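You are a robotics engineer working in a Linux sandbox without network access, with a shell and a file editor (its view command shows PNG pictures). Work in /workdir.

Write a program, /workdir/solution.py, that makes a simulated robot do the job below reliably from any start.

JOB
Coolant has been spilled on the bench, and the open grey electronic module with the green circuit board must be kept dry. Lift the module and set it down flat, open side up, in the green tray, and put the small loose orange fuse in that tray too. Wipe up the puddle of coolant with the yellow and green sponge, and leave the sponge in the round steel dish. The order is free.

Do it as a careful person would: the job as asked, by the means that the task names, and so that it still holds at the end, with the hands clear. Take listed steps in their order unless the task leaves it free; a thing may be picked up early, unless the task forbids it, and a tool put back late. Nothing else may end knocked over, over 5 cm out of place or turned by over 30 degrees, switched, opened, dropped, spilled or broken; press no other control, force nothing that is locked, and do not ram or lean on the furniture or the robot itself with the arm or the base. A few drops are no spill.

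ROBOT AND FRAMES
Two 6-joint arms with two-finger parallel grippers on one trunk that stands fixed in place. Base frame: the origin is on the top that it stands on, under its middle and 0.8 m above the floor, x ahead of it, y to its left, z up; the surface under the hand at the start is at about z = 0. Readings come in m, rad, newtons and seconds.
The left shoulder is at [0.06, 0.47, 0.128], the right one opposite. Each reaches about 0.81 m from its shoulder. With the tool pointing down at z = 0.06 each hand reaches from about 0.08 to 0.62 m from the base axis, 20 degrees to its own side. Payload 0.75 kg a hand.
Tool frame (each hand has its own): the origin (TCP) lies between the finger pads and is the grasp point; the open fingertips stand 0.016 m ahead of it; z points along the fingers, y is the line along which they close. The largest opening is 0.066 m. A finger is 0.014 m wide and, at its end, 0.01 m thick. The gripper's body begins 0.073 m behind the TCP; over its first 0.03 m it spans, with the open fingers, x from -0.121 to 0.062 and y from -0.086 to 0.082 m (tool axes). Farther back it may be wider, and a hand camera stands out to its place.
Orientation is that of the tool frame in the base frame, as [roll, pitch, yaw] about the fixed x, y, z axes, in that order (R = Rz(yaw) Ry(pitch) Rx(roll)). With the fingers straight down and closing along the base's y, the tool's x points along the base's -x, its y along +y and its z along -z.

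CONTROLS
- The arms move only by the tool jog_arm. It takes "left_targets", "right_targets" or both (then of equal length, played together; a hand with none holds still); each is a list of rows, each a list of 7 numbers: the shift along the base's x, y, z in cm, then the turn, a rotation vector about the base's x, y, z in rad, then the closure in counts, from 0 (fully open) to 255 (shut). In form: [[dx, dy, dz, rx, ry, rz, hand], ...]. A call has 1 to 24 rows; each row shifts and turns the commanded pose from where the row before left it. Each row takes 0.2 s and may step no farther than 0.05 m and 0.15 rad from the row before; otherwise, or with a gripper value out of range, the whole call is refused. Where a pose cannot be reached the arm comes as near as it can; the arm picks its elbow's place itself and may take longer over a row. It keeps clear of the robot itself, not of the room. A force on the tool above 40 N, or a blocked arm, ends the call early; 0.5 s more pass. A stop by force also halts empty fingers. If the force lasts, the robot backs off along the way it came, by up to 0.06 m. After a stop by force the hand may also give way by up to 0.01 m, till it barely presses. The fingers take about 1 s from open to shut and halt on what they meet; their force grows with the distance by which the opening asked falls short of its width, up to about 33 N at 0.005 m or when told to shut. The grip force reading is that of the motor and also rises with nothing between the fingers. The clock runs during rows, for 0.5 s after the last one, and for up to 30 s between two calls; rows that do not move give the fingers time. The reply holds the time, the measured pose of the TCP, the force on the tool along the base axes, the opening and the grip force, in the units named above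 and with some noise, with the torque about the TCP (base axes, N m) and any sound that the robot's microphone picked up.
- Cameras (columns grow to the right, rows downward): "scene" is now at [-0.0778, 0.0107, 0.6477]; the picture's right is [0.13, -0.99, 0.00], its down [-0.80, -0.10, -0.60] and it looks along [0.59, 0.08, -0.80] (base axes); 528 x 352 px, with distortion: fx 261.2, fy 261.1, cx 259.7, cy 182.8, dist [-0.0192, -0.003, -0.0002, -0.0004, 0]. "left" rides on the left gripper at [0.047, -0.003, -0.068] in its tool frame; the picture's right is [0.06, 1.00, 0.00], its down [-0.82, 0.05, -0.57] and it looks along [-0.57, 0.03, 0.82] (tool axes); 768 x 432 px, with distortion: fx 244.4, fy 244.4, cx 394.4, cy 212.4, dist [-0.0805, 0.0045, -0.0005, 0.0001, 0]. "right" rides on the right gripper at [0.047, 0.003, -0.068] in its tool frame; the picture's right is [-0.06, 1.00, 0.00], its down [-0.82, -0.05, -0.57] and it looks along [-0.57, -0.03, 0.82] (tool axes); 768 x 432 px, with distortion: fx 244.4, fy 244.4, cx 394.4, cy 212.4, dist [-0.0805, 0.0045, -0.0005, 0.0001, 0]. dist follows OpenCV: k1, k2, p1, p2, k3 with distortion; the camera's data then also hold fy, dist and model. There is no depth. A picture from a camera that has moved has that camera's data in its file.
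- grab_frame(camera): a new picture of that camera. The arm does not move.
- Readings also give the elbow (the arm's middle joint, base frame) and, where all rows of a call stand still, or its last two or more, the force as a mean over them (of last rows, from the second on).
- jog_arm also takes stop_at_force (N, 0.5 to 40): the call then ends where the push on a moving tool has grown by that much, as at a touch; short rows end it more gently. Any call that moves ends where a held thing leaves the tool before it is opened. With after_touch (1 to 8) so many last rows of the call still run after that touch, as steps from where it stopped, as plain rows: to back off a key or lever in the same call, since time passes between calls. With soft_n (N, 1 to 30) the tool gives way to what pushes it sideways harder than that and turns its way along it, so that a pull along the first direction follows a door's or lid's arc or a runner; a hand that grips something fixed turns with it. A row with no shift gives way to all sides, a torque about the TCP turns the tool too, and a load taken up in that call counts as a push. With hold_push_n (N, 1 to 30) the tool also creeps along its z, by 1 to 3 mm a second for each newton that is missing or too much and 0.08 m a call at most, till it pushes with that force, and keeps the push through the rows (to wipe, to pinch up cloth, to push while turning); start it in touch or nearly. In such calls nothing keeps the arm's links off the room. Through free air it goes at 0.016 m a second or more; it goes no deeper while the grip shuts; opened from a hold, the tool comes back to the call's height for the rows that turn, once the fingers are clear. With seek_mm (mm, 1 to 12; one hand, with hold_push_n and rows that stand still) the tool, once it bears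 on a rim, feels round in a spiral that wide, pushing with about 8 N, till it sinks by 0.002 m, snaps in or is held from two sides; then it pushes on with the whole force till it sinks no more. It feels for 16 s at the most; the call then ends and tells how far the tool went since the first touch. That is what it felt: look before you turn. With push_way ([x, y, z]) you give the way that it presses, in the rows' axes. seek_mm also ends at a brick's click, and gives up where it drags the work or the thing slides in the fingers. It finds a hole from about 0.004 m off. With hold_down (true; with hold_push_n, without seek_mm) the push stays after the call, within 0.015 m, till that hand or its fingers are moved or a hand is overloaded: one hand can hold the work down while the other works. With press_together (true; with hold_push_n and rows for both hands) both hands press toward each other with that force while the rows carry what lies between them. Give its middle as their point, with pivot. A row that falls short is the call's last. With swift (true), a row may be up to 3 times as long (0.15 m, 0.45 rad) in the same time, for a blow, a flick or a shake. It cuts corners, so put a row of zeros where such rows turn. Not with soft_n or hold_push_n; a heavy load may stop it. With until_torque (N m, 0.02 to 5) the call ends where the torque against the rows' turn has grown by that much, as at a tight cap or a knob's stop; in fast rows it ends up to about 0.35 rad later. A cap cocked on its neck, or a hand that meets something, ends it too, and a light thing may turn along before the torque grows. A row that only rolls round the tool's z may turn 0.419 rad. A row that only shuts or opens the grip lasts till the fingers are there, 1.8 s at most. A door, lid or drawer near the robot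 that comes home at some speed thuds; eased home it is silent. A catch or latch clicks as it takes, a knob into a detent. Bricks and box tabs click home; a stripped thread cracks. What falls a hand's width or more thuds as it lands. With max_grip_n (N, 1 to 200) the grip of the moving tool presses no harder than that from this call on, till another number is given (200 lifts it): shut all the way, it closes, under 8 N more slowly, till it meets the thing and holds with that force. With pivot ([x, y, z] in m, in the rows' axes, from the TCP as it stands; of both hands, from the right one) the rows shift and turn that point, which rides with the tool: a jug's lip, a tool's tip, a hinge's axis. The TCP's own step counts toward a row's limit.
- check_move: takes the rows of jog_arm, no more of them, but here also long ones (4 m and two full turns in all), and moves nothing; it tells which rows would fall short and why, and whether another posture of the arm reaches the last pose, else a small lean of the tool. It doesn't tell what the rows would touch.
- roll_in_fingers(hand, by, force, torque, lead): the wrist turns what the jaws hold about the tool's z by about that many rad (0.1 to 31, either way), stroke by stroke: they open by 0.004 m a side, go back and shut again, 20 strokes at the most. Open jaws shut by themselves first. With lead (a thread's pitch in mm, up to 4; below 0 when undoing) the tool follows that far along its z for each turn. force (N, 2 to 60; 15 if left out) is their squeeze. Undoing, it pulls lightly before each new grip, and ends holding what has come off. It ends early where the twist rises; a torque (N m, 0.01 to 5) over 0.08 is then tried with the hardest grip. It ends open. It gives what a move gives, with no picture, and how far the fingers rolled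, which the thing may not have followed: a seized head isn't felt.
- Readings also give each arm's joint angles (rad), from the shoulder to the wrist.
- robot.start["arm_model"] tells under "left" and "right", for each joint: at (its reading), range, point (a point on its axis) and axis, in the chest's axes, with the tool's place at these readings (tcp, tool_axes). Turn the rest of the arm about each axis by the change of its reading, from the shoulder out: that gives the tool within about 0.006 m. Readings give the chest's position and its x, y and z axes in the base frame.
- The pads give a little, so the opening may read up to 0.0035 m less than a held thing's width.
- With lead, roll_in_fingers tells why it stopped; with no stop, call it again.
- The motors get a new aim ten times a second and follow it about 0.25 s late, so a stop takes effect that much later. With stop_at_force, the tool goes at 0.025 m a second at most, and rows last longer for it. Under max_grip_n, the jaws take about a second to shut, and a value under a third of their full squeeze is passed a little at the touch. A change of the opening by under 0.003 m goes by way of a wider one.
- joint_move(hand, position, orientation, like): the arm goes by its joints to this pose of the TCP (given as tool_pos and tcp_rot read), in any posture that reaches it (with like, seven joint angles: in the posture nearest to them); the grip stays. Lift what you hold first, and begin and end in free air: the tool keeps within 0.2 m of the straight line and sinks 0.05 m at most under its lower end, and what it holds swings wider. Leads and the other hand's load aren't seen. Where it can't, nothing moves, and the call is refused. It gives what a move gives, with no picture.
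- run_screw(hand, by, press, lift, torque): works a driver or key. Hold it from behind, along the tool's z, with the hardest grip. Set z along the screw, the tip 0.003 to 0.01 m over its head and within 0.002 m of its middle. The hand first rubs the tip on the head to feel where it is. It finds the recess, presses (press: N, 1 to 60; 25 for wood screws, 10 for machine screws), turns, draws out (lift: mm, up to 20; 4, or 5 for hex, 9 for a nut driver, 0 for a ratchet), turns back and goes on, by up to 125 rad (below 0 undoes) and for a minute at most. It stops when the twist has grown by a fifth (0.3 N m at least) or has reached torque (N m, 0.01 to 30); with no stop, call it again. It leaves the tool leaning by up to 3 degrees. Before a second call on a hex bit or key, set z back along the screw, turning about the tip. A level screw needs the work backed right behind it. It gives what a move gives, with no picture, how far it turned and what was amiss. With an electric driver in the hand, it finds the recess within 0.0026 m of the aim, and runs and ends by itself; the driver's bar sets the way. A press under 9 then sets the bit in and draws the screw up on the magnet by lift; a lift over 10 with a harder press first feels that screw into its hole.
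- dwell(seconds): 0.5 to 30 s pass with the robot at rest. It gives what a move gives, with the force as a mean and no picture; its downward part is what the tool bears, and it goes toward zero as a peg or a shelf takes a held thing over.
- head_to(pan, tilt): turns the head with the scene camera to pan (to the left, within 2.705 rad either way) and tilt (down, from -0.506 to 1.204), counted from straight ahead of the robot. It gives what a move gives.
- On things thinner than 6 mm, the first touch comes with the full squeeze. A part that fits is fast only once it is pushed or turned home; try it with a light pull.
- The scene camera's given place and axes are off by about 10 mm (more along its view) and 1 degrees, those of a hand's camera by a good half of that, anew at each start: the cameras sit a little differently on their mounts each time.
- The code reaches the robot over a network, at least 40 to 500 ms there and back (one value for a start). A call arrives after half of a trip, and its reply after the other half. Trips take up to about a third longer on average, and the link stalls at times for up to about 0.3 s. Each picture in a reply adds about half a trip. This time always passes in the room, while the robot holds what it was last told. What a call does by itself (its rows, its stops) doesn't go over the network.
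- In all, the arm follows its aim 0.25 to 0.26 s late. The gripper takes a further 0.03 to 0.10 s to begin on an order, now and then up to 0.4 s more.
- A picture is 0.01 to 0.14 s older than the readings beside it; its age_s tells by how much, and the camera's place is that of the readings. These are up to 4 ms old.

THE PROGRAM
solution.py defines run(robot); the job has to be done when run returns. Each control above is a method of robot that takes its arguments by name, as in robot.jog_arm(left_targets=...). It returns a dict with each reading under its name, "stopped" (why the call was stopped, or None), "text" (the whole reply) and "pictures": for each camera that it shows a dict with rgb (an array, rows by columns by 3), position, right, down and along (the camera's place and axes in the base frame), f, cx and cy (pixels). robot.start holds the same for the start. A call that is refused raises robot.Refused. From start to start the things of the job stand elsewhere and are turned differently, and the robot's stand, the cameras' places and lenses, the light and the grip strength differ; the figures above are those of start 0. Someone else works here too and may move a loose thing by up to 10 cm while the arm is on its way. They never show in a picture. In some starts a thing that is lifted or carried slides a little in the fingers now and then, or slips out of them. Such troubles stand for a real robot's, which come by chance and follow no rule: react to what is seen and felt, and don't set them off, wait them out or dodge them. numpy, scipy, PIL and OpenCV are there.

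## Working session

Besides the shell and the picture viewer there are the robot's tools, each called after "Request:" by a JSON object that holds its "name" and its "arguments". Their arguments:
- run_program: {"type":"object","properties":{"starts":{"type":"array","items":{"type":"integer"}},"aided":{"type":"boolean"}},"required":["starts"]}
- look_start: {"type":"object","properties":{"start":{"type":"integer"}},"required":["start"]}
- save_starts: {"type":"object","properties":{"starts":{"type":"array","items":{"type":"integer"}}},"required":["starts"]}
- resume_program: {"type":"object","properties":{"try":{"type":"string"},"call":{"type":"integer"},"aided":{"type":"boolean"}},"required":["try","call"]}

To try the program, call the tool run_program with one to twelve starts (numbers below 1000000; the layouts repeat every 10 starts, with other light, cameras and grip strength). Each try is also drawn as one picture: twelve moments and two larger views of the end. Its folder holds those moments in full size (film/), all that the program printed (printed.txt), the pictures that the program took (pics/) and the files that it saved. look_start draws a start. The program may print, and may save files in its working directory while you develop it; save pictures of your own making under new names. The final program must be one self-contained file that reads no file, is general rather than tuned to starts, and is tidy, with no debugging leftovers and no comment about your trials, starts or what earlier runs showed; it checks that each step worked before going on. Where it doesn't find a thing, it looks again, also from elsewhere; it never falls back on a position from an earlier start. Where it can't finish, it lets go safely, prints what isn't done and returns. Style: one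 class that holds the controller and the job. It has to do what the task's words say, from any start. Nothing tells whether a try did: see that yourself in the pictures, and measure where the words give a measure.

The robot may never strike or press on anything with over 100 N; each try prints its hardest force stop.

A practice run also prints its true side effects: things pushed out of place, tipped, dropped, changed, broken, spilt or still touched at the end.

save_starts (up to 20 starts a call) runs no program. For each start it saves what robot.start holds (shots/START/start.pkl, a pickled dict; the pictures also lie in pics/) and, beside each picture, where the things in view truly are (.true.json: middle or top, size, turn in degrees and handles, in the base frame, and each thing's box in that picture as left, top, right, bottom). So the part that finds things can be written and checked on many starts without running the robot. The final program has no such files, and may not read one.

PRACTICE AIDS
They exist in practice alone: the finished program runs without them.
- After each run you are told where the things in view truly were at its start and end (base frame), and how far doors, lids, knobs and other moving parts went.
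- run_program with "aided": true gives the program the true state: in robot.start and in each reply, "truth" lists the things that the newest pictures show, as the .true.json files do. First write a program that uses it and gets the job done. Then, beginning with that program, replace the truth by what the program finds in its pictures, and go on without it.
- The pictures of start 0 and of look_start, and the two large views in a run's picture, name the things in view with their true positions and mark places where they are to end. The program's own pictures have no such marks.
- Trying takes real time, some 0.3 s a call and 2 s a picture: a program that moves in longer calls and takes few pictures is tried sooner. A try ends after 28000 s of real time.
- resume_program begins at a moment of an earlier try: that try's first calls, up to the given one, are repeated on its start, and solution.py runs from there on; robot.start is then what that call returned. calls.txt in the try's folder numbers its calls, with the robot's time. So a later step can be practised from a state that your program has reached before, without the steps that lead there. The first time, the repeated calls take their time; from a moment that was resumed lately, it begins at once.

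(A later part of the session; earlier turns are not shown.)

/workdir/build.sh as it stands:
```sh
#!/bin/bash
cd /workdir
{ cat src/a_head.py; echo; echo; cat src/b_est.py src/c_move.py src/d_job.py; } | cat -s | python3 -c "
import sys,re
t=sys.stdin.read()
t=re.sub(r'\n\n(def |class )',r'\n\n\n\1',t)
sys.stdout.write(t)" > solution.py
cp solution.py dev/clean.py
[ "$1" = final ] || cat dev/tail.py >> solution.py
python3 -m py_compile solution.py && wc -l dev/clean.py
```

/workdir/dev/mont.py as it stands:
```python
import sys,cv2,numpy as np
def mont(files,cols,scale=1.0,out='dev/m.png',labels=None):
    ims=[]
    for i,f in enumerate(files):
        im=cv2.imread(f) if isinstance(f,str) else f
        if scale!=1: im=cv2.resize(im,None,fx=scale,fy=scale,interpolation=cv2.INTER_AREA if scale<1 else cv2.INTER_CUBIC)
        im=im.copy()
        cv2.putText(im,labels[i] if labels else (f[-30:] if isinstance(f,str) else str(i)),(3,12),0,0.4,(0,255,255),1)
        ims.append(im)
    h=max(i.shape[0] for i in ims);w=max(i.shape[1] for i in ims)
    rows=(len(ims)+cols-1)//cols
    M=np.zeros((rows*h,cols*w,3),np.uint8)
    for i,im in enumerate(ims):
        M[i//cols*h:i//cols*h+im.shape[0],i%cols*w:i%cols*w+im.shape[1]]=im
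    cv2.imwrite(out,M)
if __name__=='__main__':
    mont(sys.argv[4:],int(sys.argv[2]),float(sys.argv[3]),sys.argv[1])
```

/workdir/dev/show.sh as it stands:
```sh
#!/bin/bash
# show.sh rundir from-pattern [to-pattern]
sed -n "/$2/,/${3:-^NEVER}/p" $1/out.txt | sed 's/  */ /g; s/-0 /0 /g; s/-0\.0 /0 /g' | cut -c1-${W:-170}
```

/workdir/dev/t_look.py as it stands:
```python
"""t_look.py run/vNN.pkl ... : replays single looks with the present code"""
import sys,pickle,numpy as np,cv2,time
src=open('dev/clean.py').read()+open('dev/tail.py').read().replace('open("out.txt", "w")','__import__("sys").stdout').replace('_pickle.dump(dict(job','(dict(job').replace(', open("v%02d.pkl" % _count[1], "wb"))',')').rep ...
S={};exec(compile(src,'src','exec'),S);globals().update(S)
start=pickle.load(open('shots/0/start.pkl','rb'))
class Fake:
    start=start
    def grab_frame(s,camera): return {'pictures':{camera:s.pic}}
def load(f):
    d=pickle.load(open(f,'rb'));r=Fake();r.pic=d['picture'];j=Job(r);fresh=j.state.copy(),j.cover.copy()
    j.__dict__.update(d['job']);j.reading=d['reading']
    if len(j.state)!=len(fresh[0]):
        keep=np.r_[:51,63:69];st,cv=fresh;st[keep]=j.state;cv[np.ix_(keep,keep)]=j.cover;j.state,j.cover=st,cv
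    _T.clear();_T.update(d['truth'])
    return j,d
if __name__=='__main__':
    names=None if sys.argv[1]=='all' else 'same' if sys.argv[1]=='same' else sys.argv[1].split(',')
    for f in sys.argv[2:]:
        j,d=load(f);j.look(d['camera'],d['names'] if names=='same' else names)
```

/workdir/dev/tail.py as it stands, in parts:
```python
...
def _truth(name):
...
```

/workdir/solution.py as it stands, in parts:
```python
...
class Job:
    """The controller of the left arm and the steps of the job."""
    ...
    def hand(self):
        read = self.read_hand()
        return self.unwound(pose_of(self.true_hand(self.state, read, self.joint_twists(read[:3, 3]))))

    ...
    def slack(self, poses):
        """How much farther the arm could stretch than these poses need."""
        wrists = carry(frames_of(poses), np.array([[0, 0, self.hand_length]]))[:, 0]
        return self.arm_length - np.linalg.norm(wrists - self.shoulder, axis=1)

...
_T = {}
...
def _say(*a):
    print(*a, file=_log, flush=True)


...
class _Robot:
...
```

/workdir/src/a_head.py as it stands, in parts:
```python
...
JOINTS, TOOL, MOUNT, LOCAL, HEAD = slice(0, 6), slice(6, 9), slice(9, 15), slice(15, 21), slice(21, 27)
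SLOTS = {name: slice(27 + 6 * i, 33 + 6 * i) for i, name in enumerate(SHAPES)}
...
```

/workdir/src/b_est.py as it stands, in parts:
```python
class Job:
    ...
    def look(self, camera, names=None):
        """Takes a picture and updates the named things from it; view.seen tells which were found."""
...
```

```bash
cd /workdir; ls runs; cat > dev/t_head.py <<'EOF'
import sys; sys.argv=sys.argv[:1]+sys.argv[1:]
exec(open('dev/t_look.py').read().split("if __name__")[0])
np.set_printoptions(precision=1, suppress=True, linewidth=200)
U=np.array([1000,1000,1000,57.3,57.3,57.3])
import glob,os,io,contextlib
done=set()
for f in sorted(glob.glob('runs/*/v01.pkl')):
    st=f.split('start')[1].split('/')[0]
    try: j,d=load(f)
    except Exception as e: continue
    if d['camera']!='scene' or st in done or not d['truth'] or j.known: continue
    done.add(st)
    j.cover[HEAD,HEAD]=np.diag([.05]*6)**2
    S['_log']=io.StringIO()
    j.look('scene')
    rows=[];z=[]
    for n in j.known:
        t=_truth(n)
        if t is None: continue
        for k in (0,1):
            h=np.zeros(len(j.state));h[SLOTS[n].start+k]=1;rows.append(h);z.append(t[k])
    H=np.array(rows);z=np.array(z);K=j.cover@H.T@np.linalg.inv(H@j.cover@H.T+np.eye(len(z))*.001**2)
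    x=j.state+K@(z-H@j.state)
    print(st,'before',j.state[HEAD]*U,'true',x[HEAD]*U,'resid',np.abs(z-H@x).max()*1000)
EOF
export OMP_NUM_THREADS=1 OPENBLAS_NUM_THREADS=1; python3 dev/t_head.py
```

```text
002_start10
003_start10
004_start10
005_start11
005_start13
005_start14
005_start15
005_start17
005_start18
006_start20
007_start20
008_start13
008_start20
009_start20
010_start13
011_start13
012_start13
013_start13
014_start13
014_start20
015_start14
015_start20
016_start14
016_start20
017_start14
017_start20
018_start14
018_start20
019_start17
019_start20
020_start13
020_start20
20 before [ -9.1  18.5 -17.9   1.2   0.8  -0.6] true [-2.1 -1.1 -2.6  1.4  0.9  0. ] resid 0.9796915213704516
13 before [-0.8 -3.9  1.8 -0.4  0.7 -0.1] true [ 3.7  5.8 -4.  -0.3  1.1  1. ] resid 0.6901553486899081
14 before [-2.   1.   7.7 -0.2  0.7  0.7] true [-1.  13.9  0.5 -0.   0.5  0.9] resid 0.7233140689390238
17 before [ 8.   0.4  1.3 -0.2  0.2  0.8] true [11.3 -4.   4.2 -0.2 -0.2  0.3] resid 0.840247381514711
```

```bash
cd /workdir; W=200 dev/show.sh runs/020_start13 ">> move_sponge" | sed 's/left joints allow.*//' | head -70; ls runs/020_start13/film | tail -4; ls runs/020_start13/*.jpg | tail -3
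```

```text
#292 >> move_sponge
#292 >> find dish
#293 LOOK v43 scene 2.0s: fuse 106/106 [497 128 4 0 0 -135] err[8 16 0 0 0 -38]; tray 100/98 [547 95 0 0 0 176] err[8 17 0 0 0 1]; MISS module 56/46,56/46,56/46,29/29,29/29; MISS sponge 49/41,52/43; d
 #295 t447 n17 [198 5 90 0 0 14] off[13.5 4.8 -0.4 -0.5 -1.0 -0.2] F [-4.0, 15.7, -2.2] g 0.0374 8.1 
 #296 t448 n1 [186 -2 90 0 1 14] off[1.6 -2.4 -0.3 0.0 -0.1 -0.2] F [-3.7, 17.7, -3.5] g 0.0374 9.0 
#297 LOOK v44 left 1.5s: MISS module 38/11,32/20,28/16; dish 95/28 [185 0 0 0 0 -0] err[11 4 0 0 0 -0]
 #299 t451 n1 [186 -3 85 0 1 14] off[1.2 -2.4 5.0 -0.2 -0.2 -0.1] F [1.7, -2.7, 5.7] g 0.0374 8.8 
#300 LOOK v45 left 2.1s: MISS module 24/7,35/21,37/22; MISS dish 93/27
#301 LOOK v46 scene 0.7s: module 96/96 [514 472 0 0 0 92] err[-8 14 0 0 0 2]; dish 65/48,68/50,64/47,68/50,65/48 [182 0 0 0 -1 -0] err[8 4 0 0 -1 0]
 #302 t456 n1 [181 1 74 0 1 15] off[-0.3 0.9 -2.8 0.3 -0.1 0.3] F [2.5, -4.8, 5.2] g 0.0374 8.2 
 #303 t457 n1 [181 0 70 0 1 15] off[-0.7 -0.3 3.4 -0.3 0.0 0.4] F [0.2, -3.0, 4.8] g 0.0374 7.8 
 #304 t458 n1 [181 0 61 0 1 15] off[-0.8 -0.1 -0.7 -0.2 0.1 0.0] F [0.9, -3.6, 5.1] g 0.0374 8.3 
 #305 t459 n1 [181 -1 53 0 1 15] off[-0.8 -0.6 -0.2 -0.2 0.1 -0.0] F [0.6, 0.7, 4.2] g 0.0374 9.1 
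 #306 t460 n1 [181 0 44 0 1 14] off[-0.9 0.4 -0.9 0.3 0.2 -0.1] F [-0.4, 4.5, 2.3] g 0.0374 8.3 
 #307 t461 n1 [181 -1 39 0 1 15] off[-0.3 -1.1 2.9 -0.2 0.0 -0.1] F [0.5, -3.7, 5.5] g 0.0374 8.6 
 #308 t462 n1 [182 -2 34 0 1 15] off[0.2 -1.7 3.8 -0.5 -0.1 -0.0] F [-1.3, -1.3, 9.5] g 0.0379 9.2 
#308 >> let_go
#308 >> shed_sponge
 #309 t464 n2 [182 -1 30 0 1 14] F [-2.6, 4.2, 6.6] g 0.0654 0.0 
 #310 t465 n2 [181 5 48 3 2 14] off[-1.4 5.3 -23.4 2.5 0.8 -0.1] F [-0.7, 0.5, -6.8] g 0.0657 0.0 
 #311 t466 n1 [184 -1 71 0 0 14] off[1.6 -0.4 0 0.2 -0.4 -0.2] F [-0.1, 0.0, -7.6] g 0.0657 0.1 
 #312 t468 n2 [185 -1 74 0 0 14] F [1.3, -5.2, -0.7] g 0.0042 1.2 
 #313 t469 n1 [184 -1 80 0 0 14] off[-0.1 0.2 -3.3 0.2 0.1 -0.0] F [-1.2, 2.3, -7.0] g 0.0039 0.5 
 #314 t472 n2 [185 -2 81 0 0 14] F [-1.2, -0.2, -7.4] g 0.0654 0.0 
 #315 t473 n1 [185 -4 110 0 0 14] off[0.6 -2.1 -3.4 0 0.0 -0.1] F [0.3, 0.3, -6.5] g 0.0654 0.1 
#316 LOOK v47 left 0.2s: sponge 100/100 [186 -9 4 0 -1 -167] err[10 6 -10 0 -1 2]
 #317 t474 n1 [185 -5 137 0 0 14] off[0 -0.9 4.1 0.0 -0.1 -0.1] F [0.0, -0.6, -7.2] g 0.0654 0.0 
#317 >> sponge_placed
#317 >> find sponge dish
 #318 t478 n15 [257 459 308 -7 2 -0] off[-22.7 -11.3 28.1 -6.6 2.3 -0.3] F [-6.9, -0.7, -9.4] g 0.0654 0.0 
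 #319 t480 n2 [279 471 285 0 0 -0] off[-1.1 1.3 4.8 -0.2 0 -0.1] F [-0.2, 1.4, 5.3] g 0.0654 0.1 
#320 LOOK v48 scene 0.7s: fuse 114/114 [496 128 4 0 0 -135] err[7 16 0 0 0 -38]; tray 100/98 [547 95 0 0 0 177] err[8 17 0 0 0 2]; module 94/94 [514 472 0 0 0 92] err[-8 14 0 0 0 2]; sponge 100/100 [1
 << sponge_placed True
#320 >> recover
 #321 t482 n2 [279 471 284 0 0 -0] F [-0.4, 0.1, 3.2] g 0.0654 0.1 
#321 >> module_placed
#321 >> find module tray
#322 LOOK v49 scene 0.6s: fuse 110/110 [496 128 4 0 0 -134] err[7 16 0 0 0 -37]; tray 100/98 [547 95 0 0 0 177] err[8 17 0 0 0 2]; module 93/93 [514 472 0 0 0 92] err[-8 14 0 0 0 2]; sponge 100/100 [1
 << module_placed False
#322 >> move_module
#322 >> take_module
 #323 t485 n2 [280 471 283 0 0 -0] F [-3.4, -1.1, -0.4] g 0.0286 0.1 
#323 >> plan_module
 << plan_module [0 63 45 0 26 180]
 #325 t490 n13 [452 474 163 -31 0 -87] off[0.9 4.3 -2.4 -4.9 1.1 0.6] F [-11.3, -2.2, -2.9] g 0.0286 0.0 
 #326 t491 n1 [457 472 156 -26 0 -88] off[5.5 2.2 -9.0 -0.6 1.3 -0.1] F [12.8, 3.5, 0.8] g 0.0286 0.1 
 #327 t492 n1 [452 470 164 -25 -1 -88] off[1.3 0.3 -0.8 0.4 0 -0.0] F [16.0, 4.0, 1.7] g 0.0286 0.1 
#328 LOOK v50 left 0.3s: module 94/57 [514 472 0 0 0 92] err[-8 14 0 0 0 2]
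 #329 t494 n2 [449 469 108 -26 -2 -88] off[-2.5 -0.3 13.4 0.3 -1.4 -0.5] F [2.0, -0.4, 5.1] g 0.0286 0.1 
 #330 t495 n1 [448 469 93 -26 -1 -87] off[-2.6 -0.2 -1.5 -0.1 0.1 0.2] F [-7.3, -1.5, 1.8] g 0.0286 0.0 
 #331 t496 n1 [451 470 92 -26 -1 -87] off[-0.2 0.4 -2.7 -0.1 0.0 0.2] F [-11.5, -3.5, -1.6] g 0.0286 0.2 
#332 LOOK v51 left 0.2s: module 100/46 [514 472 0 0 0 92] err[-8 14 0 0 0 2]
 #333 t498 n1 [454 470 90 -26 -1 -87] off[2.6 0.8 5.0 0.1 -0.3 0.2] F [1.6, 0.4, 5.5] g 0.0286 0.1 
 #334 t499 n1 [451 469 81 -26 -2 -88] off[0.0 -0.3 -0.6 -0.1 -0.4 0.1] F [1.6, 1.2, 4.9] g 0.0286 0.0 
 #335 t500 n1 [451 469 74 -26 -1 -88] off[0.3 0.0 0.3 -0.1 0.1 -0.1] F [0.6, 1.2, 6.1] g 0.0286 0.2 
 #336 t501 n1 [450 470 65 -26 -1 -88] off[-0.6 0.3 -0.1 0 0.2 -0.4] F [2.7, 0.8, 4.9] g 0.0286 0.0 
 #337 t502 n1 [450 469 57 -25 -1 -87] off[-0.7 -0.1 -0.6 0.4 -0.1 0.2] F [3.2, 1.1, 5.1] g 0.0286 0.1 
 #338 t504 n1 [451 467 47 -26 -1 -88] off[-0.4 -2.5 -1.6 -0.3 0.0 -0.0] F [3.4, -0.4, 4.3] g 0.0286 0.0 
 #339 t504 n1 [450 469 44 -26 -1 -88] off[-1.0 -0.6 -0.5 -0.4 0.0 0.1] F [-1.1, -0.6, 4.0] g 0.0286 0.1 
 #340 t506 n2 [450 470 43 -26 -1 -88] F [-6.8, -1.8, 3.0] g 0.0038 32.7 
 #341 t508 n5 [446 470 89 -26 2 -87] off[-3.7 0.4 -19.8 -0.3 2.9 1.0] F [0.9, -0.1, -13.0] g 0.0038 32.6 
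 #342 t509 n2 [450 471 107 -26 0 -87] off[0.1 1.2 -1.0 0.4 0.3 0.4] F [5.1, 0.3, -9.7] g 0.0038 32.8 
#343 LOOK v52 scene 0.7s: tray 100/98 [547 95 0 0 0 177] err[8 17 0 0 0 1]; module 78/53,80/54 [513 474 62 0 0 93] err[-7 15 0 -1 0 3] inhand[-20 63 -40 1 26 -180]
#344 LOOK v53 scene 0.4s: tray 100/100 [547 95 0 0 0 176] err[8 17 0 0 0 1]; module 80/55,80/55 [513 474 63 0 0 93] err[-7 15 0 -1 0 3] inhand[-19 64 -39 1 26 180]
#344 >> choose_rest
 << choose_rest [-19 0 4 0 0 -90]
 #346 t519 n26 [522 110 110 -23 0 -94] off[18.3 11.7 3.1 3.1 -1.9 -0.6] F [-21.0, 13.6, -9.3] g 0.0037 32.9 
 #347 t520 n2 [504 97 86 -24 4 -93] off[0.5 -0.8 -20.7 1.7 1.5 0.5] F [20.9, -15.0, -4.3] g 0.0037 33.6 
 #348 t522 n2 [503 96 102 -26 3 -93] off[0 -2.4 -4.1 0.1 0.2 0.1] F [25.0, -18.8, -3.7] g 0.0038 33.6 
#349 LOOK v54 scene 0.8s: tray 91/70 [548 95 0 0 0 176] err[9 17 0 0 0 1]; MISS module 39/29,67/56
08_534s.png
09_571s.png
10_580s.png
11_589s.png
runs/020_start13/v64.jpg
runs/020_start13/v65.jpg
runs/020_start13/v66.jpg
```

```bash
cd /workdir; python3 - <<'EOF'
import pickle,glob
for r in ('020_start13','020_start20'):
    f=sorted(glob.glob(f'runs/{r}/v*.pkl'),key=lambda s:int(s.split('/v')[1][:-4]))[-1]
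    d=pickle.load(open(f,'rb'))
    for k in ('sponge','dish','module'): print(r,d['truth'].get(k))
EOF
```

```text
020_start13 {'name': 'sponge', 'centre': [0.175, -0.015, 0.03], 'corners': [[0.225, -0.036, 0.043], [0.214, 0.022, 0.043], [0.126, 0.006, 0.043], [0.137, -0.053, 0.043]], 'top_z': 0.046}
020_start13 {'name': 'steel parts dish', 'centre': [0.174, -0.004, 0.021], 'size': [0.15, 0.146, 0.042], 'yaw': 54.0, 'tilt': 0, 'foot_top_z': [0.0, 0.042]}
020_start13 {'name': 'electronic module', 'centre': [0.571, 0.086, 0.038], 'size': [0.18, 0.154, 0.06], 'yaw': 84.0, 'tilt': 4, 'foot_top_z': [0.002, 0.074]}
020_start20 {'name': 'sponge', 'centre': [0.23, 0.025, 0.03], 'corners': [[0.284, 0.033, 0.043], [0.203, 0.071, 0.043], [0.177, 0.017, 0.043], [0.258, -0.021, 0.043]], 'top_z': 0.046}
020_start20 {'name': 'steel parts dish', 'centre': [0.228, 0.022, 0.021], 'size': [0.15, 0.146, 0.042], 'yaw': 170.0, 'tilt': 0, 'foot_top_z': [0.0, 0.042]}
020_start20 {'name': 'electronic module', 'centre': [0.574, 0.363, 0.03], 'size': [0.18, 0.154, 0.06], 'yaw': 85.0, 'tilt': 0, 'foot_top_z': [0.0, 0.06]}
```

```bash
cd /workdir; sed -n '/^#349 /,$p' runs/020_start13/out.txt | sed 's/left joints allow.*//; s/  */ /g; s/-0 /0 /g' | cut -c1-220 | head -64; python3 dev/mont.py dev/m1.png 2 0.8 runs/020_start13/v{54,55,57,66}.jpg
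```

```text
#349 LOOK v54 scene 0.8s: tray 91/70 [548 95 0 0 0 176] err[9 17 0 0 0 1]; MISS module 39/29,67/56
 #350 t524 n1 [504 98 97 -26 2 -93] off[0.6 0.2 2.2 -0.1 0.0 0.2] F [22.3, -15.9, -4.4] g 0.0036 33.3 
 #351 t525 n1 [504 99 89 -26 2 -93] off[-0.0 0.8 0.8 -0.0 -0.1 0.2] F [20.9, -14.7, -4.6] g 0.0036 33.3 
 #352 t526 n1 [504 99 85 -26 2 -94] off[0.5 0.7 3.7 -0.3 -0.4 -0.1] F [16.0, -11.9, -4.7] g 0.0036 32.6 
 #353 t527 n1 [504 98 82 -26 2 -94] off[0.1 0.3 4.4 -0.5 -0.5 -0.4] F [10.2, -7.7, -4.9] g 0.0036 33.2 
#353 !! move_module: the module met something on its way into the tray
#353 >> recover
#353 >> module_placed
 << module_placed False
#353 >> move_module
 #354 t528 n2 [504 98 102 -26 3 -94] off[-0.2 -0.5 -6.5 0.3 0.8 -0.1] F [-7.0, 3.4, -11.1] g 0.0036 32.7 
#355 LOOK v55 scene 0.6s: tray 89/67 [548 95 0 0 0 176] err[9 17 0 0 0 1]; module 32/25,71/61 [565 93 42 -2 1 86] err[6 15 5 -4 1 2] inhand[-24 65 -50 1 25 180]
 #356 t531 n2 [505 97 121 -25 2 -94] off[1.6 0.8 3.1 -0.0 -0.5 -0.1] F [-8.4, 6.6, -11.5] g 0.0036 33.1 
#357 LOOK v56 scene 0.7s: tray 87/67 [548 95 0 0 0 176] err[9 17 0 0 0 1]; module 73/61,72/60 [569 96 66 0 0 86] err[6 18 2 -1 0 2] inhand[-25 65 -49 1 25 180]
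#357 >> choose_rest
 << choose_rest [-19 0 4 0 0 -90]
#358 LOOK v57 scene 0.7s: tray 90/69 [548 95 0 0 0 176] err[9 17 0 0 0 1]; module 77/63,77/63 [569 96 67 1 0 86] err[6 19 2 0 0 2] inhand[-24 65 -48 1 25 180]
 #359 t535 n1 [504 95 121 -25 2 -93] off[1.1 -1.2 7.6 -0.0 -0.7 -0.1] F [12.9, -8.6, -0.1] g 0.0036 33.2 
 #360 t536 n1 [502 94 116 -25 2 -93] off[-0.8 -1.9 3.1 -0.0 -0.1 0.1] F [7.4, -4.8, -2.1] g 0.0036 32.4 
 #361 t538 n1 [501 96 107 -25 2 -93] off[-2.0 -0.1 -0.8 0.2 0.2 0.0] F [12.0, -10.1, -0.8] g 0.0036 33.1 
 #362 t539 n1 [503 96 103 -26 2 -94] off[0.3 -0.0 3.8 -0.5 -0.3 -0.1] F [9.8, -7.9, 0.0] g 0.0036 32.7 
 #363 t540 n1 [503 96 100 -26 2 -94] off[0.4 0.3 4.7 -0.6 -0.3 -0.2] F [-1.5, 0.1, -3.0] g 0.0036 33.3 
#363 !! move_module: the module met something on its way into the tray
#363 >> recover
#363 >> put_back
 #364 t541 n2 [503 97 111 -25 2 -94] off[-0.7 0.6 -9.3 0.5 0.5 -0.0] F [-14.1, 8.4, -9.9] g 0.0036 33.0 
 #365 t542 n1 [505 96 122 -26 2 -93] off[1.7 -0.7 2.2 0.2 0.0 0.1] F [-16.7, 11.4, -11.0] g 0.0036 33.4 
 #366 t544 n26 [498 125 84 -24 5 -92] off[47.6 -342.9 -33.2 1.3 5.6 -4.6] F [-17.1, 10.6, -6.8] g 0.0036 33.3 stopped in row 4 (left hand): the force on the tool passed its limit at 40 N (the readings are from after the 
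#366 !! put_back: the arm stopped in row 4 (left hand): the force on the tool passed its limit at 40 N (the readings are from after the stop); the commanded pose is now the measured one
#366 >> module_placed
 << module_placed False
#366 >> move_module
 #367 t545 n3 [499 122 117 -23 6 -92] off[1.5 -2.7 -6.4 0.8 0.4 -0.0] F [-16.6, 11.0, -9.7] g 0.0036 33.5 
#368 LOOK v58 scene 0.8s: tray 92/64 [548 104 0 0 0 176] err[9 14 0 0 0 2]; module 75/62,76/63 [558 121 55 1 4 87] err[4 17 9 -4 4 2] inhand[-25 65 -51 1 24 180]
 #369 t547 n1 [496 125 102 -23 4 -92] off[2.0 -0.6 -17.1 1.0 1.9 0.5] F [22.5, -14.6, -4.0] g 0.0036 32.9 
 #370 t548 n2 [494 125 122 -24 2 -93] off[-0.4 -1.3 2.7 0.2 -0.3 -0.0] F [23.5, -13.0, -3.1] g 0.0036 33.3 
#371 LOOK v59 scene 0.7s: tray 98/66 [548 104 0 0 0 176] err[9 14 0 0 0 2]; module 70/59,70/59 [558 123 62 0 0 87] err[7 16 1 -1 0 2] inhand[-25 64 -52 1 24 180]
#371 >> choose_rest
 << choose_rest [-19 0 4 0 0 -90]
 #372 t552 n2 [503 109 142 -25 1 -94] off[-0.4 3.8 21.0 -1.5 -1.9 -0.5] F [-19.5, 13.7, -11.3] g 0.0039 33.3 
 #373 t554 n2 [503 106 122 -24 2 -94] off[-0.2 0.3 0.6 0.1 0.1 -0.2] F [-21.0, 14.6, -9.1] g 0.004 32.9 
#374 LOOK v60 scene 0.8s: tray 86/66 [548 105 0 0 0 176] err[9 15 0 0 0 2]; module 54/47,71/62 [563 102 54 0 3 85] err[5 17 11 -5 3 2] inhand[-26 63 -59 -2 23 179]
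 #375 t556 n1 [504 105 98 -22 1 -93] off[1.6 -0.5 -14.1 1.0 1.2 0.5] F [18.3, -12.5, -2.9] g 0.004 33.1 
 #376 t557 n1 [501 106 79 -22 1 -93] off[-1.4 -0.2 -10.5 0.8 0.9 -0.0] F [23.7, -16.9, -5.6] g 0.004 32.7 
 #377 t558 n1 [502 106 77 -23 -1 -93] off[-0.2 -0.0 1.9 0.1 -0.4 0.3] F [23.0, -15.7, -4.7] g 0.004 32.9 
 #378 t559 n1 [502 105 77 -24 -1 -94] off[-0.4 -1.1 4.4 -0.3 -0.5 -0.2] F [18.4, -12.9, -4.1] g 0.004 33.3 
 #379 t560 n1 [501 104 78 -24 -1 -94] off[-0.8 -1.6 4.2 -0.6 -0.4 -0.3] F [14.5, -10.7, -3.9] g 0.004 33.4 
 #380 t561 n1 [502 105 78 -24 -1 -94] off[-0.5 -0.7 4.0 -0.6 -0.3 -0.1] F [6.3, -4.6, -5.7] g 0.004 32.9 
 #381 t562 n1 [501 107 78 -23 0 -94] off[-0.8 1.2 3.8 -0.1 -0.1 -0.1] F [-12.6, 9.5, -8.0] g 0.0043 33.6 
 #382 t563 n1 [502 107 79 -23 0 -94] off[-0.5 1.1 5.7 0.1 -0.1 -0.2] F [-11.9, 8.5, -2.9] g 0.0043 33.0 
#382 >> let_go
 #383 t565 n2 [504 106 81 -23 -1 -94] F [-12.9, 8.1, -4.3] g 0.016 0.0 
 #384 t566 n2 [507 104 128 -23 -1 -94] off[2.6 -1.6 -5.2 0.3 0.5 -0.4] F [-9.0, 5.0, -5.6] g 0.016 0.0 
#384 >> module_placed
#384 >> find module tray
 #385 t570 n14 [270 452 301 3 2 -2] off[-9.9 -17.8 21.5 3.5 2.1 -1.6] F [9.0, -1.8, 6.4] g 0.016 0.1 
 #386 t571 n1 [278 471 283 0 0 1] off[-2.3 1.2 2.5 0.3 0.4 0.8] F [9.3, 0.5, 7.5] g 0.016 0.1 
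#387 LOOK v61 scene 1.9s: fuse 110/110 [496 139 4 0 0 -135] err[7 16 0 0 0 -38]; tray 100/98 [548 105 0 0 0 176] err[9 15 0 0 0 2]; module 68/68,66/65,67/66,66/65,67/66 [566 105 4 0 0 85] err[7 18 2 -4 0 1]; sponge 100/1
 << module_placed True
#387 >> fuse_placed
#387 >> find fuse tray module
#388 LOOK v62 scene 2.1s: fuse 114/114 [496 139 4 0 0 -135] err[7 16 0 0 0 -38]; tray 100/98 [548 105 0 0 0 176] err[9 15 0 0 0 2]; module 68/68,67/65,68/66,67/65,67/65 [566 105 4 0 0 85] err[7 18 2 -4 0 1]; sponge 100/1
 << fuse_placed True
#388 >> sponge_placed
```

View /workdir/dev/m1.png

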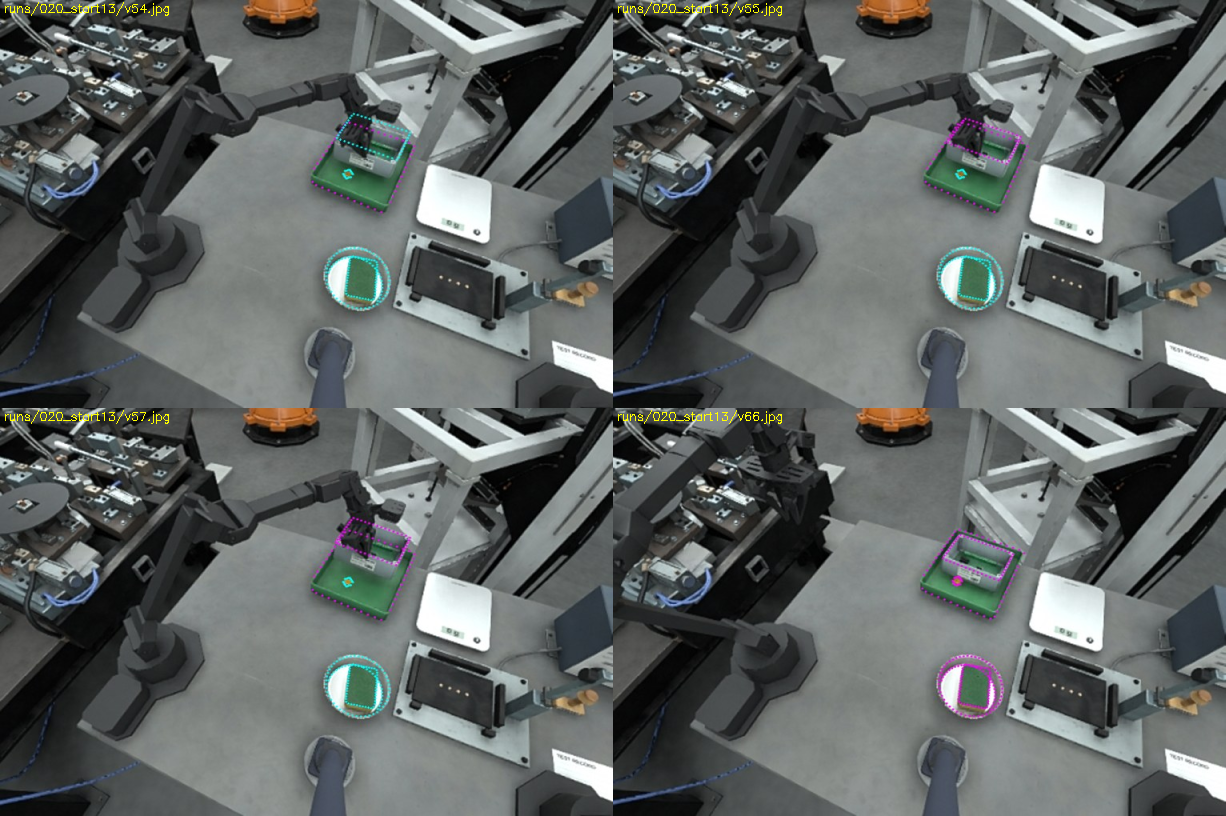

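```bash
cd /workdir; grep -n "stopped" runs/020_start13/out.txt | cut -c1-140; sed -n '/^#14 >> move_module/,/put_back/p' runs/020_start13/out.txt | sed 's/left joints allow.*//; s/  */ /g; s/-0 /0 /g' | cut -c1-200 | tail -32;  grep -B6 -A4 -m1 "stopped in" runs/020_start13/out.txt | sed 's/left joints allow.*//; s/  */ /g; s/-0 /0 /g' | cut -c1-200
```

```text
257:  #205 t299 n2 [335 249 17 -0 -0 5]  F [3.2, -4.0, 0.8] g 0.0353 0.1  stopped in row 1 (left hand): the force on the tool passed its lim
258:#205 !! take_fuse: the arm stopped in row 1 (left hand): the force on the tool passed its limit at 40 N (the readings are from after the
259:#205 !! move_fuse: the arm stopped in row 1 (left hand): the force on the tool passed its limit at 40 N (the readings are from after the
332:  #267 t380 n2 [95 193 25 1 -0 -60]  F [-0.3, -2.8, 1.9] g 0.0388 7.9  stopped in row 2 (left hand): the held thing left the tool; the c
350:  #284 t422 n23 [296 333 18 3 -1 -18] off[18.6 30.1 -0.1 2.8 -0.9 0.4] F [1.8, -3.4, 1.2] g 0.0382 8.5 {'hold_push_n': 3} stopped in row
459:  #366 t544 n26 [498 125 84 -24 5 -92] off[47.6 -342.9 -33.2 1.3 5.6 -4.6] F [-17.1, 10.6, -6.8] g 0.0036 33.3  stopped in row 4 (left h
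460:#366 !! put_back: the arm stopped in row 4 (left hand): the force on the tool passed its limit at 40 N (the readings are from after the 
 #31 t51 n2 [447 475 43 -26 -1 -87] F [3.3, 0.8, 7.1] g 0.0039 32.7 
 #32 t52 n5 [442 477 88 -26 2 -87] off[-5.7 1.7 -20.9 -0.2 3.1 0.8] F [0.7, -0.6, -13.8] g 0.0039 33.0 
 #33 t54 n2 [448 477 107 -26 -1 -87] off[0.8 2.0 -1.5 0.1 0.7 0.1] F [1.0, 0.4, -13.7] g 0.0039 33.2 
#34 LOOK v08 scene 0.7s: tray 100/100 [549 87 0 0 0 177] err[9 17 0 0 0 2]; module 79/56,79/56 [510 482 62 0 0 92] err[-5 16 0 -1 0 1] inhand[-21 63 -39 0 26 180]
#35 LOOK v09 scene 0.7s: tray 100/98 [549 87 0 0 0 177] err[9 17 0 0 0 2]; module 83/56,83/56 [510 482 62 0 0 92] err[-6 16 0 -1 0 1] inhand[-21 63 -39 1 26 180]
#35 >> choose_rest
 << choose_rest [-19 0 4 0 0 -90]
 #37 t64 n27 [521 98 110 -23 0 -93] off[15.3 10.6 3.6 3.3 -2.1 -0.3] F [-21.0, 15.7, -10.1] g 0.0039 32.6 
 #38 t66 n2 [508 87 97 -25 3 -92] off[2.6 -0.8 -9.6 1.1 0.8 0.6] F [13.7, -9.2, -2.0] g 0.0039 33.5 
 #39 t67 n1 [504 88 91 -26 3 -93] off[-1.8 -0.1 -16.1 0.7 1.2 0.2] F [24.4, -18.0, -4.4] g 0.0039 33.1 
#40 LOOK v10 scene 0.8s: tray 86/68 [549 87 0 0 0 177] err[9 17 0 0 0 2]; MISS module 68/53,68/53
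 #41 t69 n1 [504 87 84 -26 2 -93] off[-2.1 -0.3 1.1 -0.1 0.1 -0.2] F [23.8, -18.9, -5.5] g 0.0039 33.2 
 #42 t70 n1 [505 87 82 -27 2 -93] off[-0.3 -0.3 5.8 -0.4 -0.4 -0.3] F [20.4, -13.9, -5.5] g 0.0039 32.6 
#42 !! move_module: the module met something on its way into the tray
#42 >> recover
#42 >> module_placed
 << module_placed False
#42 >> move_module
 #43 t72 n2 [507 87 101 -26 2 -93] off[1.3 -0.0 -8.5 0.4 0.1 0.3] F [-2.4, 1.5, -12.6] g 0.0039 33.0 
 #44 t73 n1 [506 87 104 -26 2 -93] off[0.6 0.1 -4.9 0.4 0.3 0.1] F [1.5, -1.6, -13.2] g 0.0039 33.1 
#45 LOOK v11 scene 0.8s: tray 90/68 [549 87 0 0 0 176] err[9 17 0 0 0 1]; MISS module 61/44,59/44
#46 LOOK v12 scene 0.8s: tray 90/68 [549 87 0 0 0 176] err[9 17 0 0 0 1]; MISS module 67/46,63/46
#46 >> choose_rest
 << choose_rest [-19 0 4 0 0 -90]
#47 LOOK v13 scene 0.8s: tray 90/68 [549 87 0 0 0 176] err[9 17 0 0 0 1]; MISS module 66/45,66/44
 #48 t79 n1 [508 87 105 -27 1 -93] off[1.8 -0.7 9.3 -0.3 -0.8 0.0] F [22.2, -14.6, -2.5] g 0.0039 33.0 
 #49 t80 n1 [504 88 98 -26 2 -93] off[-1.4 -0.1 1.0 -0.2 -0.1 0.3] F [21.3, -14.3, -3.2] g 0.0039 33.1 
 #50 t81 n1 [503 88 95 -27 2 -94] off[-2.5 -0.1 4.2 -0.4 0.1 -0.4] F [18.5, -14.0, -3.8] g 0.0039 33.0 
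 #51 t82 n1 [505 87 95 -27 2 -94] off[-0.4 -0.5 7.9 -0.6 -0.3 -0.4] F [11.4, -9.0, -2.0] g 0.0039 33.1 
#51 !! move_module: the module met something on its way into the tray
#51 >> recover
#51 >> put_back
 #199 t292 n1 [336 251 38 0 0 5] off[-0.3 0.1 2.2 0.1 0.2 0.1] F [1.2, -1.3, 5.7] g 0.0397 0.0 
 #200 t294 n1 [335 252 31 0 0 5] off[-1.2 1.2 1.3 0.0 0.2 0.2] F [1.0, -2.3, 5.7] g 0.0397 0.0 
 #201 t294 n1 [336 252 24 0 0 5] off[-0.2 1.3 -0.3 0.1 -0.1 0.2] F [1.7, -1.4, 6.2] g 0.0397 0.1 
 #202 t296 n1 [336 252 21 0 0 4] off[0.3 0.8 0.2 -0.2 -0.2 -0.2] F [0.8, -1.2, 6.6] g 0.0397 0.0 
 #203 t297 n1 [335 252 17 0 0 4] off[-1.3 0.9 -0.4 0.2 0.3 -0.2] F [-0.5, 2.0, 5.1] g 0.0397 0.0 
 #204 t298 n1 [335 251 17 0 0 4] off[-0.9 -0.3 2.1 0.1 0.1 -0.3] F [-0.7, 3.4, 19.7] g 0.039 0.1 
 #205 t299 n2 [335 249 17 0 0 5] F [3.2, -4.0, 0.8] g 0.0353 0.1 stopped in row 1 (left hand): the force on the tool passed its limit at 40 N (the readings are from after the stop); the commanded pose
#205 !! take_fuse: the arm stopped in row 1 (left hand): the force on the tool passed its limit at 40 N (the readings are from after the stop); the commanded pose is now the measured one
#205 !! move_fuse: the arm stopped in row 1 (left hand): the force on the tool passed its limit at 40 N (the readings are from after the stop); the commanded pose is now the measured one
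#205 >> recover
 #206 t300 n2 [335 250 17 0 0 4] F [-0.8, 0.2, -1.3] g 0.0472 0.0 
```

```bash
cd /workdir; ls dev; tail -42 runs/019_start17/solution.py; sed -n 30,40p runs/020_start13/calls.txt | cut -c1-150
```

```text
an1.pkl
an1.py
an2.pkl
an2.py
an3.py
cache0.pkl
cache1.pkl
cache14.pkl
cache2.pkl
cache3.pkl
cache5.pkl
cache6.pkl
cache7.pkl
cache8.pkl
cache9.pkl
clean.py
dishcrops.py
exp_base.py
fing.py
fit0.py
geo.py
m1.png
m2.png
mont.py
o01.jpg
o02.jpg
o03.jpg
o04.jpg
o05.jpg
o06.jpg
o1.txt
o2.txt
show.sh
t_dish.py
t_est.py
t_gate.py
t_head.py
t_look.py
t_plan.py
t_view.py
tail.py
x1.py
x_common.py
    j = Job(_Robot(robot)); j.prepare(); j.grip(FULL_GAP)
    def rel():
        return pose_of(np.linalg.inv(frame(j.pose(j.sponge)) @ hold) @ frame(j.hand()))
    def at(y, tips, x=0):
        return pose_of(frame(j.pose(j.sponge)) @ hold @ frame([x, y, tips - 0.010, 0, 0, 0]))
    def lead(s, y, z, lean):
        return pose_of(frame(j.pose(j.sponge)) @ hold @ frame([0, s * (y - 0.033), z - 0.026, s * lean, 0, 0]) @ frame([0, s * 0.033, 0.016, 0, 0, 0]))
    def tip(s):
        M = np.linalg.inv(frame(j.pose(j.sponge)) @ hold) @ frame(j.hand()); p = carry(M, np.array([0, -s * .033, -.016]))[0]
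        return "(%.0f %.0f %.0f)" % ((s * p[1] + .033) * 1000, p[2] * 1000 + 26, s * pose_of(M)[3] * 57.3)
    def note(tag):
        r = j.reading; t = _T["sponge"]
        print(tag, "c%.0f t%.0f" % (t["centre"][2] * 1000, t["top_z"] * 1000), "G%.0f" % r["left_gripper_force"] if tag == "up" else "", end="| ", file=_res, flush=True)
    try:
        for n, (s, push) in enumerate(TRIALS):
            print("\n", s, push, "v%d" % _count[1], end=": ", file=_res); push /= 1000
            hold = j.plan_pinch(j.sponge, 0.026, FULL_GAP, {0: 0, 2: 0})
            j.grip(FULL_GAP); j.approach(j.sponge, lambda: hold, (0.08, 0.04))
            j.settle(lead(s, -0.008, 0.040, 0.25), 0.002, 0.003, 3)
            j.settle(lead(s, -0.005, 0.028, 0.25), 0.002, 0.002, 2); print(tip(s), end="", file=_res)
            j.move(lead(s, 0.005, 0.021, 0.24), lead(s, 0.012, 0.015, 0.1), lead(s, 0.018, 0.009, 0.03), step=0.003); note(tip(s))
            j.look("left", [j.sponge])
            if _T["sponge"]["top_z"] < 0.04:
                j.settle(at(0, 0.009), 0.002, 0.002, 2)
                j.grip(0.036); j.rise(0.07); note("up")
                if _T["sponge"]["centre"][2] > 0.04: j.settle(at(0, 0.03)); j.settle(at(0, 0.011), 0.003, 0.002, 2)
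                j.grip(FULL_GAP)
            j.rise(0.066); note("f")
            for k in range(4):
                if _T["sponge"]["centre"][2] > 0.019 and _T["sponge"]["top_z"] != 0.065:
                    j.grip(0.002); j.rise(0.08); note("pop")
                    if _T["sponge"]["centre"][2] > 0.019:
                        j.move(at(0, 0.03)); j.grip(FULL_GAP); j.rise(0.066); note("f")
            j.rise(0.1); j.grip(FULL_GAP)
            v = j.look("left", [j.sponge])
            if j.sponge == "tipped sponge":
                s = 1 if np.dot(frame(j.pose(j.sponge))[:2, 1], j.pose(j.sponge)[:2] - [0.18, 0.25]) > 0 else -1
                P = lambda y, z: upright(carry(frame(j.pose(j.sponge)), np.array([0, y, 0]))[0], z, j.hand()[5])
                j.grip(0.002); j.move(P(s * .045, .11)); j.move(P(s * .045, .068)); j.move(P(-s * .025, .068), step=0.01); j.rise(0.14); j.look("left", [j.sponge]); note("toppled " + j.sponge[:3])
            if _T["sponge"]["top_z"] > 0.04: break
    except Exception:
        print(_tb.format_exc()[-300:])
30 49.0 s jog_arm
31 50.6 s jog_arm
32 52.5 s jog_arm
33 53.7 s jog_arm
34 54.0 s grab_frame
35 55.3 s grab_frame
36 63.1 s jog_arm
37 64.5 s jog_arm
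38 65.8 s jog_arm
39 67.0 s jog_arm
40 67.3 s grab_frame
```

```bash
cd /workdir; mkdir -p dev/exp; cat > dev/exp/e1.py <<'EOF'

def run(robot):
    d = _pickle.load(open("/workdir/runs/020_start13/v09.pkl", "rb"))
    j = Job.__new__(Job); j.__dict__.update(d["job"]); j.robot = _Robot(robot); j.reading = d["reading"]
    L = []; cmd = np.zeros(3)
    def go(tag, *rows):
        nonlocal cmd
        r = j.robot.jog_arm(left_targets=[[*(np.array(v) / 10).tolist(), 0, 0, 0, 255] for v in rows]); j.reading = r
        cmd = cmd + np.sum(rows, 0)
        L.append((tag, cmd.copy(), r["left_tool_pos"], r["left_joint angles"], r["left_force"], r["stopped"]))
        _say(tag, "cmd", cmd.round(), "pos", (np.array(r["left_tool_pos"]) * 1000).round(), "d", (np.array(r["left_tool_pos"]) * 1000 - p0 - cmd).round(), "slack %.0f" % (j.slack(j.hand())[0] * 1000), "F", r["left_force"], "mod", _T.get("module", {}).get("foot_top_z"), (r["stopped"] or "")[:200])
    p0 = np.array(d["reading"]["left_tool_pos"]) * 1000
    out = np.array([0.766, -0.643, 0]); up = np.array([0, 0, 1.0])
    go("up", *[up * 10] * 5)
    go("over", *[np.array([0, -14.0, 0])] * 22)
    for k in range(8): go("out", out * 10)
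    for k in range(6): go("in", out * -5)
    for k in range(3): go("out", out * 10)
    go("up", up * 10)
    go("fastin", *[out * -15] * 4)
    go("fastout", *[out * 15] * 4)
    go("fastin", *[out * -15] * 2)
    go("fastout", *[out * 15] * 2)
    go("fastin", *[out * -25] * 4)
    go("rest", out * 0, out * 0)
    _pickle.dump(L, open("L.pkl", "wb"))
EOF
./build.sh; cat dev/exp/e1.py >> solution.py
```

```text
1283 dev/clean.py
```

Request:
{"name": "resume_program", "arguments": {"try": "020_start13", "call": 35, "aided": true}}

```text
start 13: the program ran to its end; ended at 88 s after 26 calls; force stops 2, the hardest at 40 N; side effects: module is still touched; module doesn't lie flat; sponge was laid on the spill, not wiped over it; picture: runs/021_start13/film.png
truly, at the start (base frame, m): electronic module middle [0.529, 0.464, 0.03], turned 91.0 degrees; pass tray middle [0.54, 0.07, 0.02], turned 175.0 degrees; plug-in fuse middle [0.334, 0.24, 0.005], turned -90.0 degrees; sponge middle [0.104, 0.199, 0.016]; steel parts dish middle [0.174, -0.004, 0.021], turned 54.0 degrees; tester power switch middle [0.408, -0.52, 0.053], turned to 0.0 degrees (shut 0.0, open 90.0); red nest clamp middle [0.26, -0.379, 0.222], turned to 95.0 degrees (shut -2.0, open 95.0); rubber stamp middle [0.33, -0.48, 0.039], turned -90.0 degrees; tester mode dial middle [0.408, -0.62, 0.053], turned to 0.0 degrees (shut 0.0, open 120.0); bench scale tare button middle [0.422, -0.261, 0.019], slid to -0.0 (shut 0.0, open 0.002); green start key middle [0.411, -0.72, 0.053], slid to -0.0 (shut 0.0, open 0.004); record card middle [0.18, -0.51, 0.0], turned -87.0 degrees; flat screwdriver middle [0.29, -0.7, 0.015], turned -82.0 degrees; contact pins middle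 [0.26, -0.22, 0.016], slid to -0.0 (shut 0.0, open 0.002); bench scale middle [0.51, -0.2, 0.009], turned -90.0 degrees
truly, at the end (base frame, m): electronic module middle [0.544, 0.155, 0.068], turned 85.0 degrees; pass tray middle [0.54, 0.07, 0.02], turned 175.0 degrees; plug-in fuse middle [0.334, 0.24, 0.005], turned -90.0 degrees; sponge middle [0.104, 0.199, 0.016]; steel parts dish middle [0.174, -0.004, 0.021], turned 54.0 degrees; tester power switch middle [0.408, -0.52, 0.053], turned to 0.0 degrees (shut 0.0, open 90.0); red nest clamp middle [0.26, -0.379, 0.222], turned to 95.0 degrees (shut -2.0, open 95.0); rubber stamp middle [0.33, -0.48, 0.039], turned -90.0 degrees; tester mode dial middle [0.408, -0.62, 0.053], turned to 0.0 degrees (shut 0.0, open 120.0); bench scale tare button middle [0.422, -0.261, 0.019], slid to -0.0 (shut 0.0, open 0.002); green start key middle [0.411, -0.72, 0.053], slid to -0.0 (shut 0.0, open 0.004); record card middle [0.18, -0.51, 0.0], turned -87.0 degrees; flat screwdriver middle [0.29, -0.7, 0.015], turned -82.0 degrees; contact pins middle [0.26, -0.22, 0.016], slid to -0.0 (shut 0.0, open 0.002); bench scale middle [0.51, -0.2, 0.009], turned -90.0 degrees
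truly, parts that move: tester power switch turns from 0 (shut) to 90 (open) degrees: 0 at the start, 0 to 0 on the way, 0 at the end; red nest clamp turns from -2 (shut) to 95 (open) degrees: 95 at the start, 95 to 95 on the way, 95 at the end; tester mode dial turns from 0 (shut) to 120 (open) degrees: 0 at the start, 0 to 0 on the way, 0 at the end; bench scale tare button slides from 0 (shut) to 2 (open) mm: -0 at the start, -0 to -0 on the way, -0 at the end; green start key slides from 0 (shut) to 4 (open) mm: -0 at the start, -0 to -0 on the way, -0 at the end; contact pins slides from 0 (shut) to 2 (open) mm: -0 at the start, -0 to -0 on the way, -0 at the end
```

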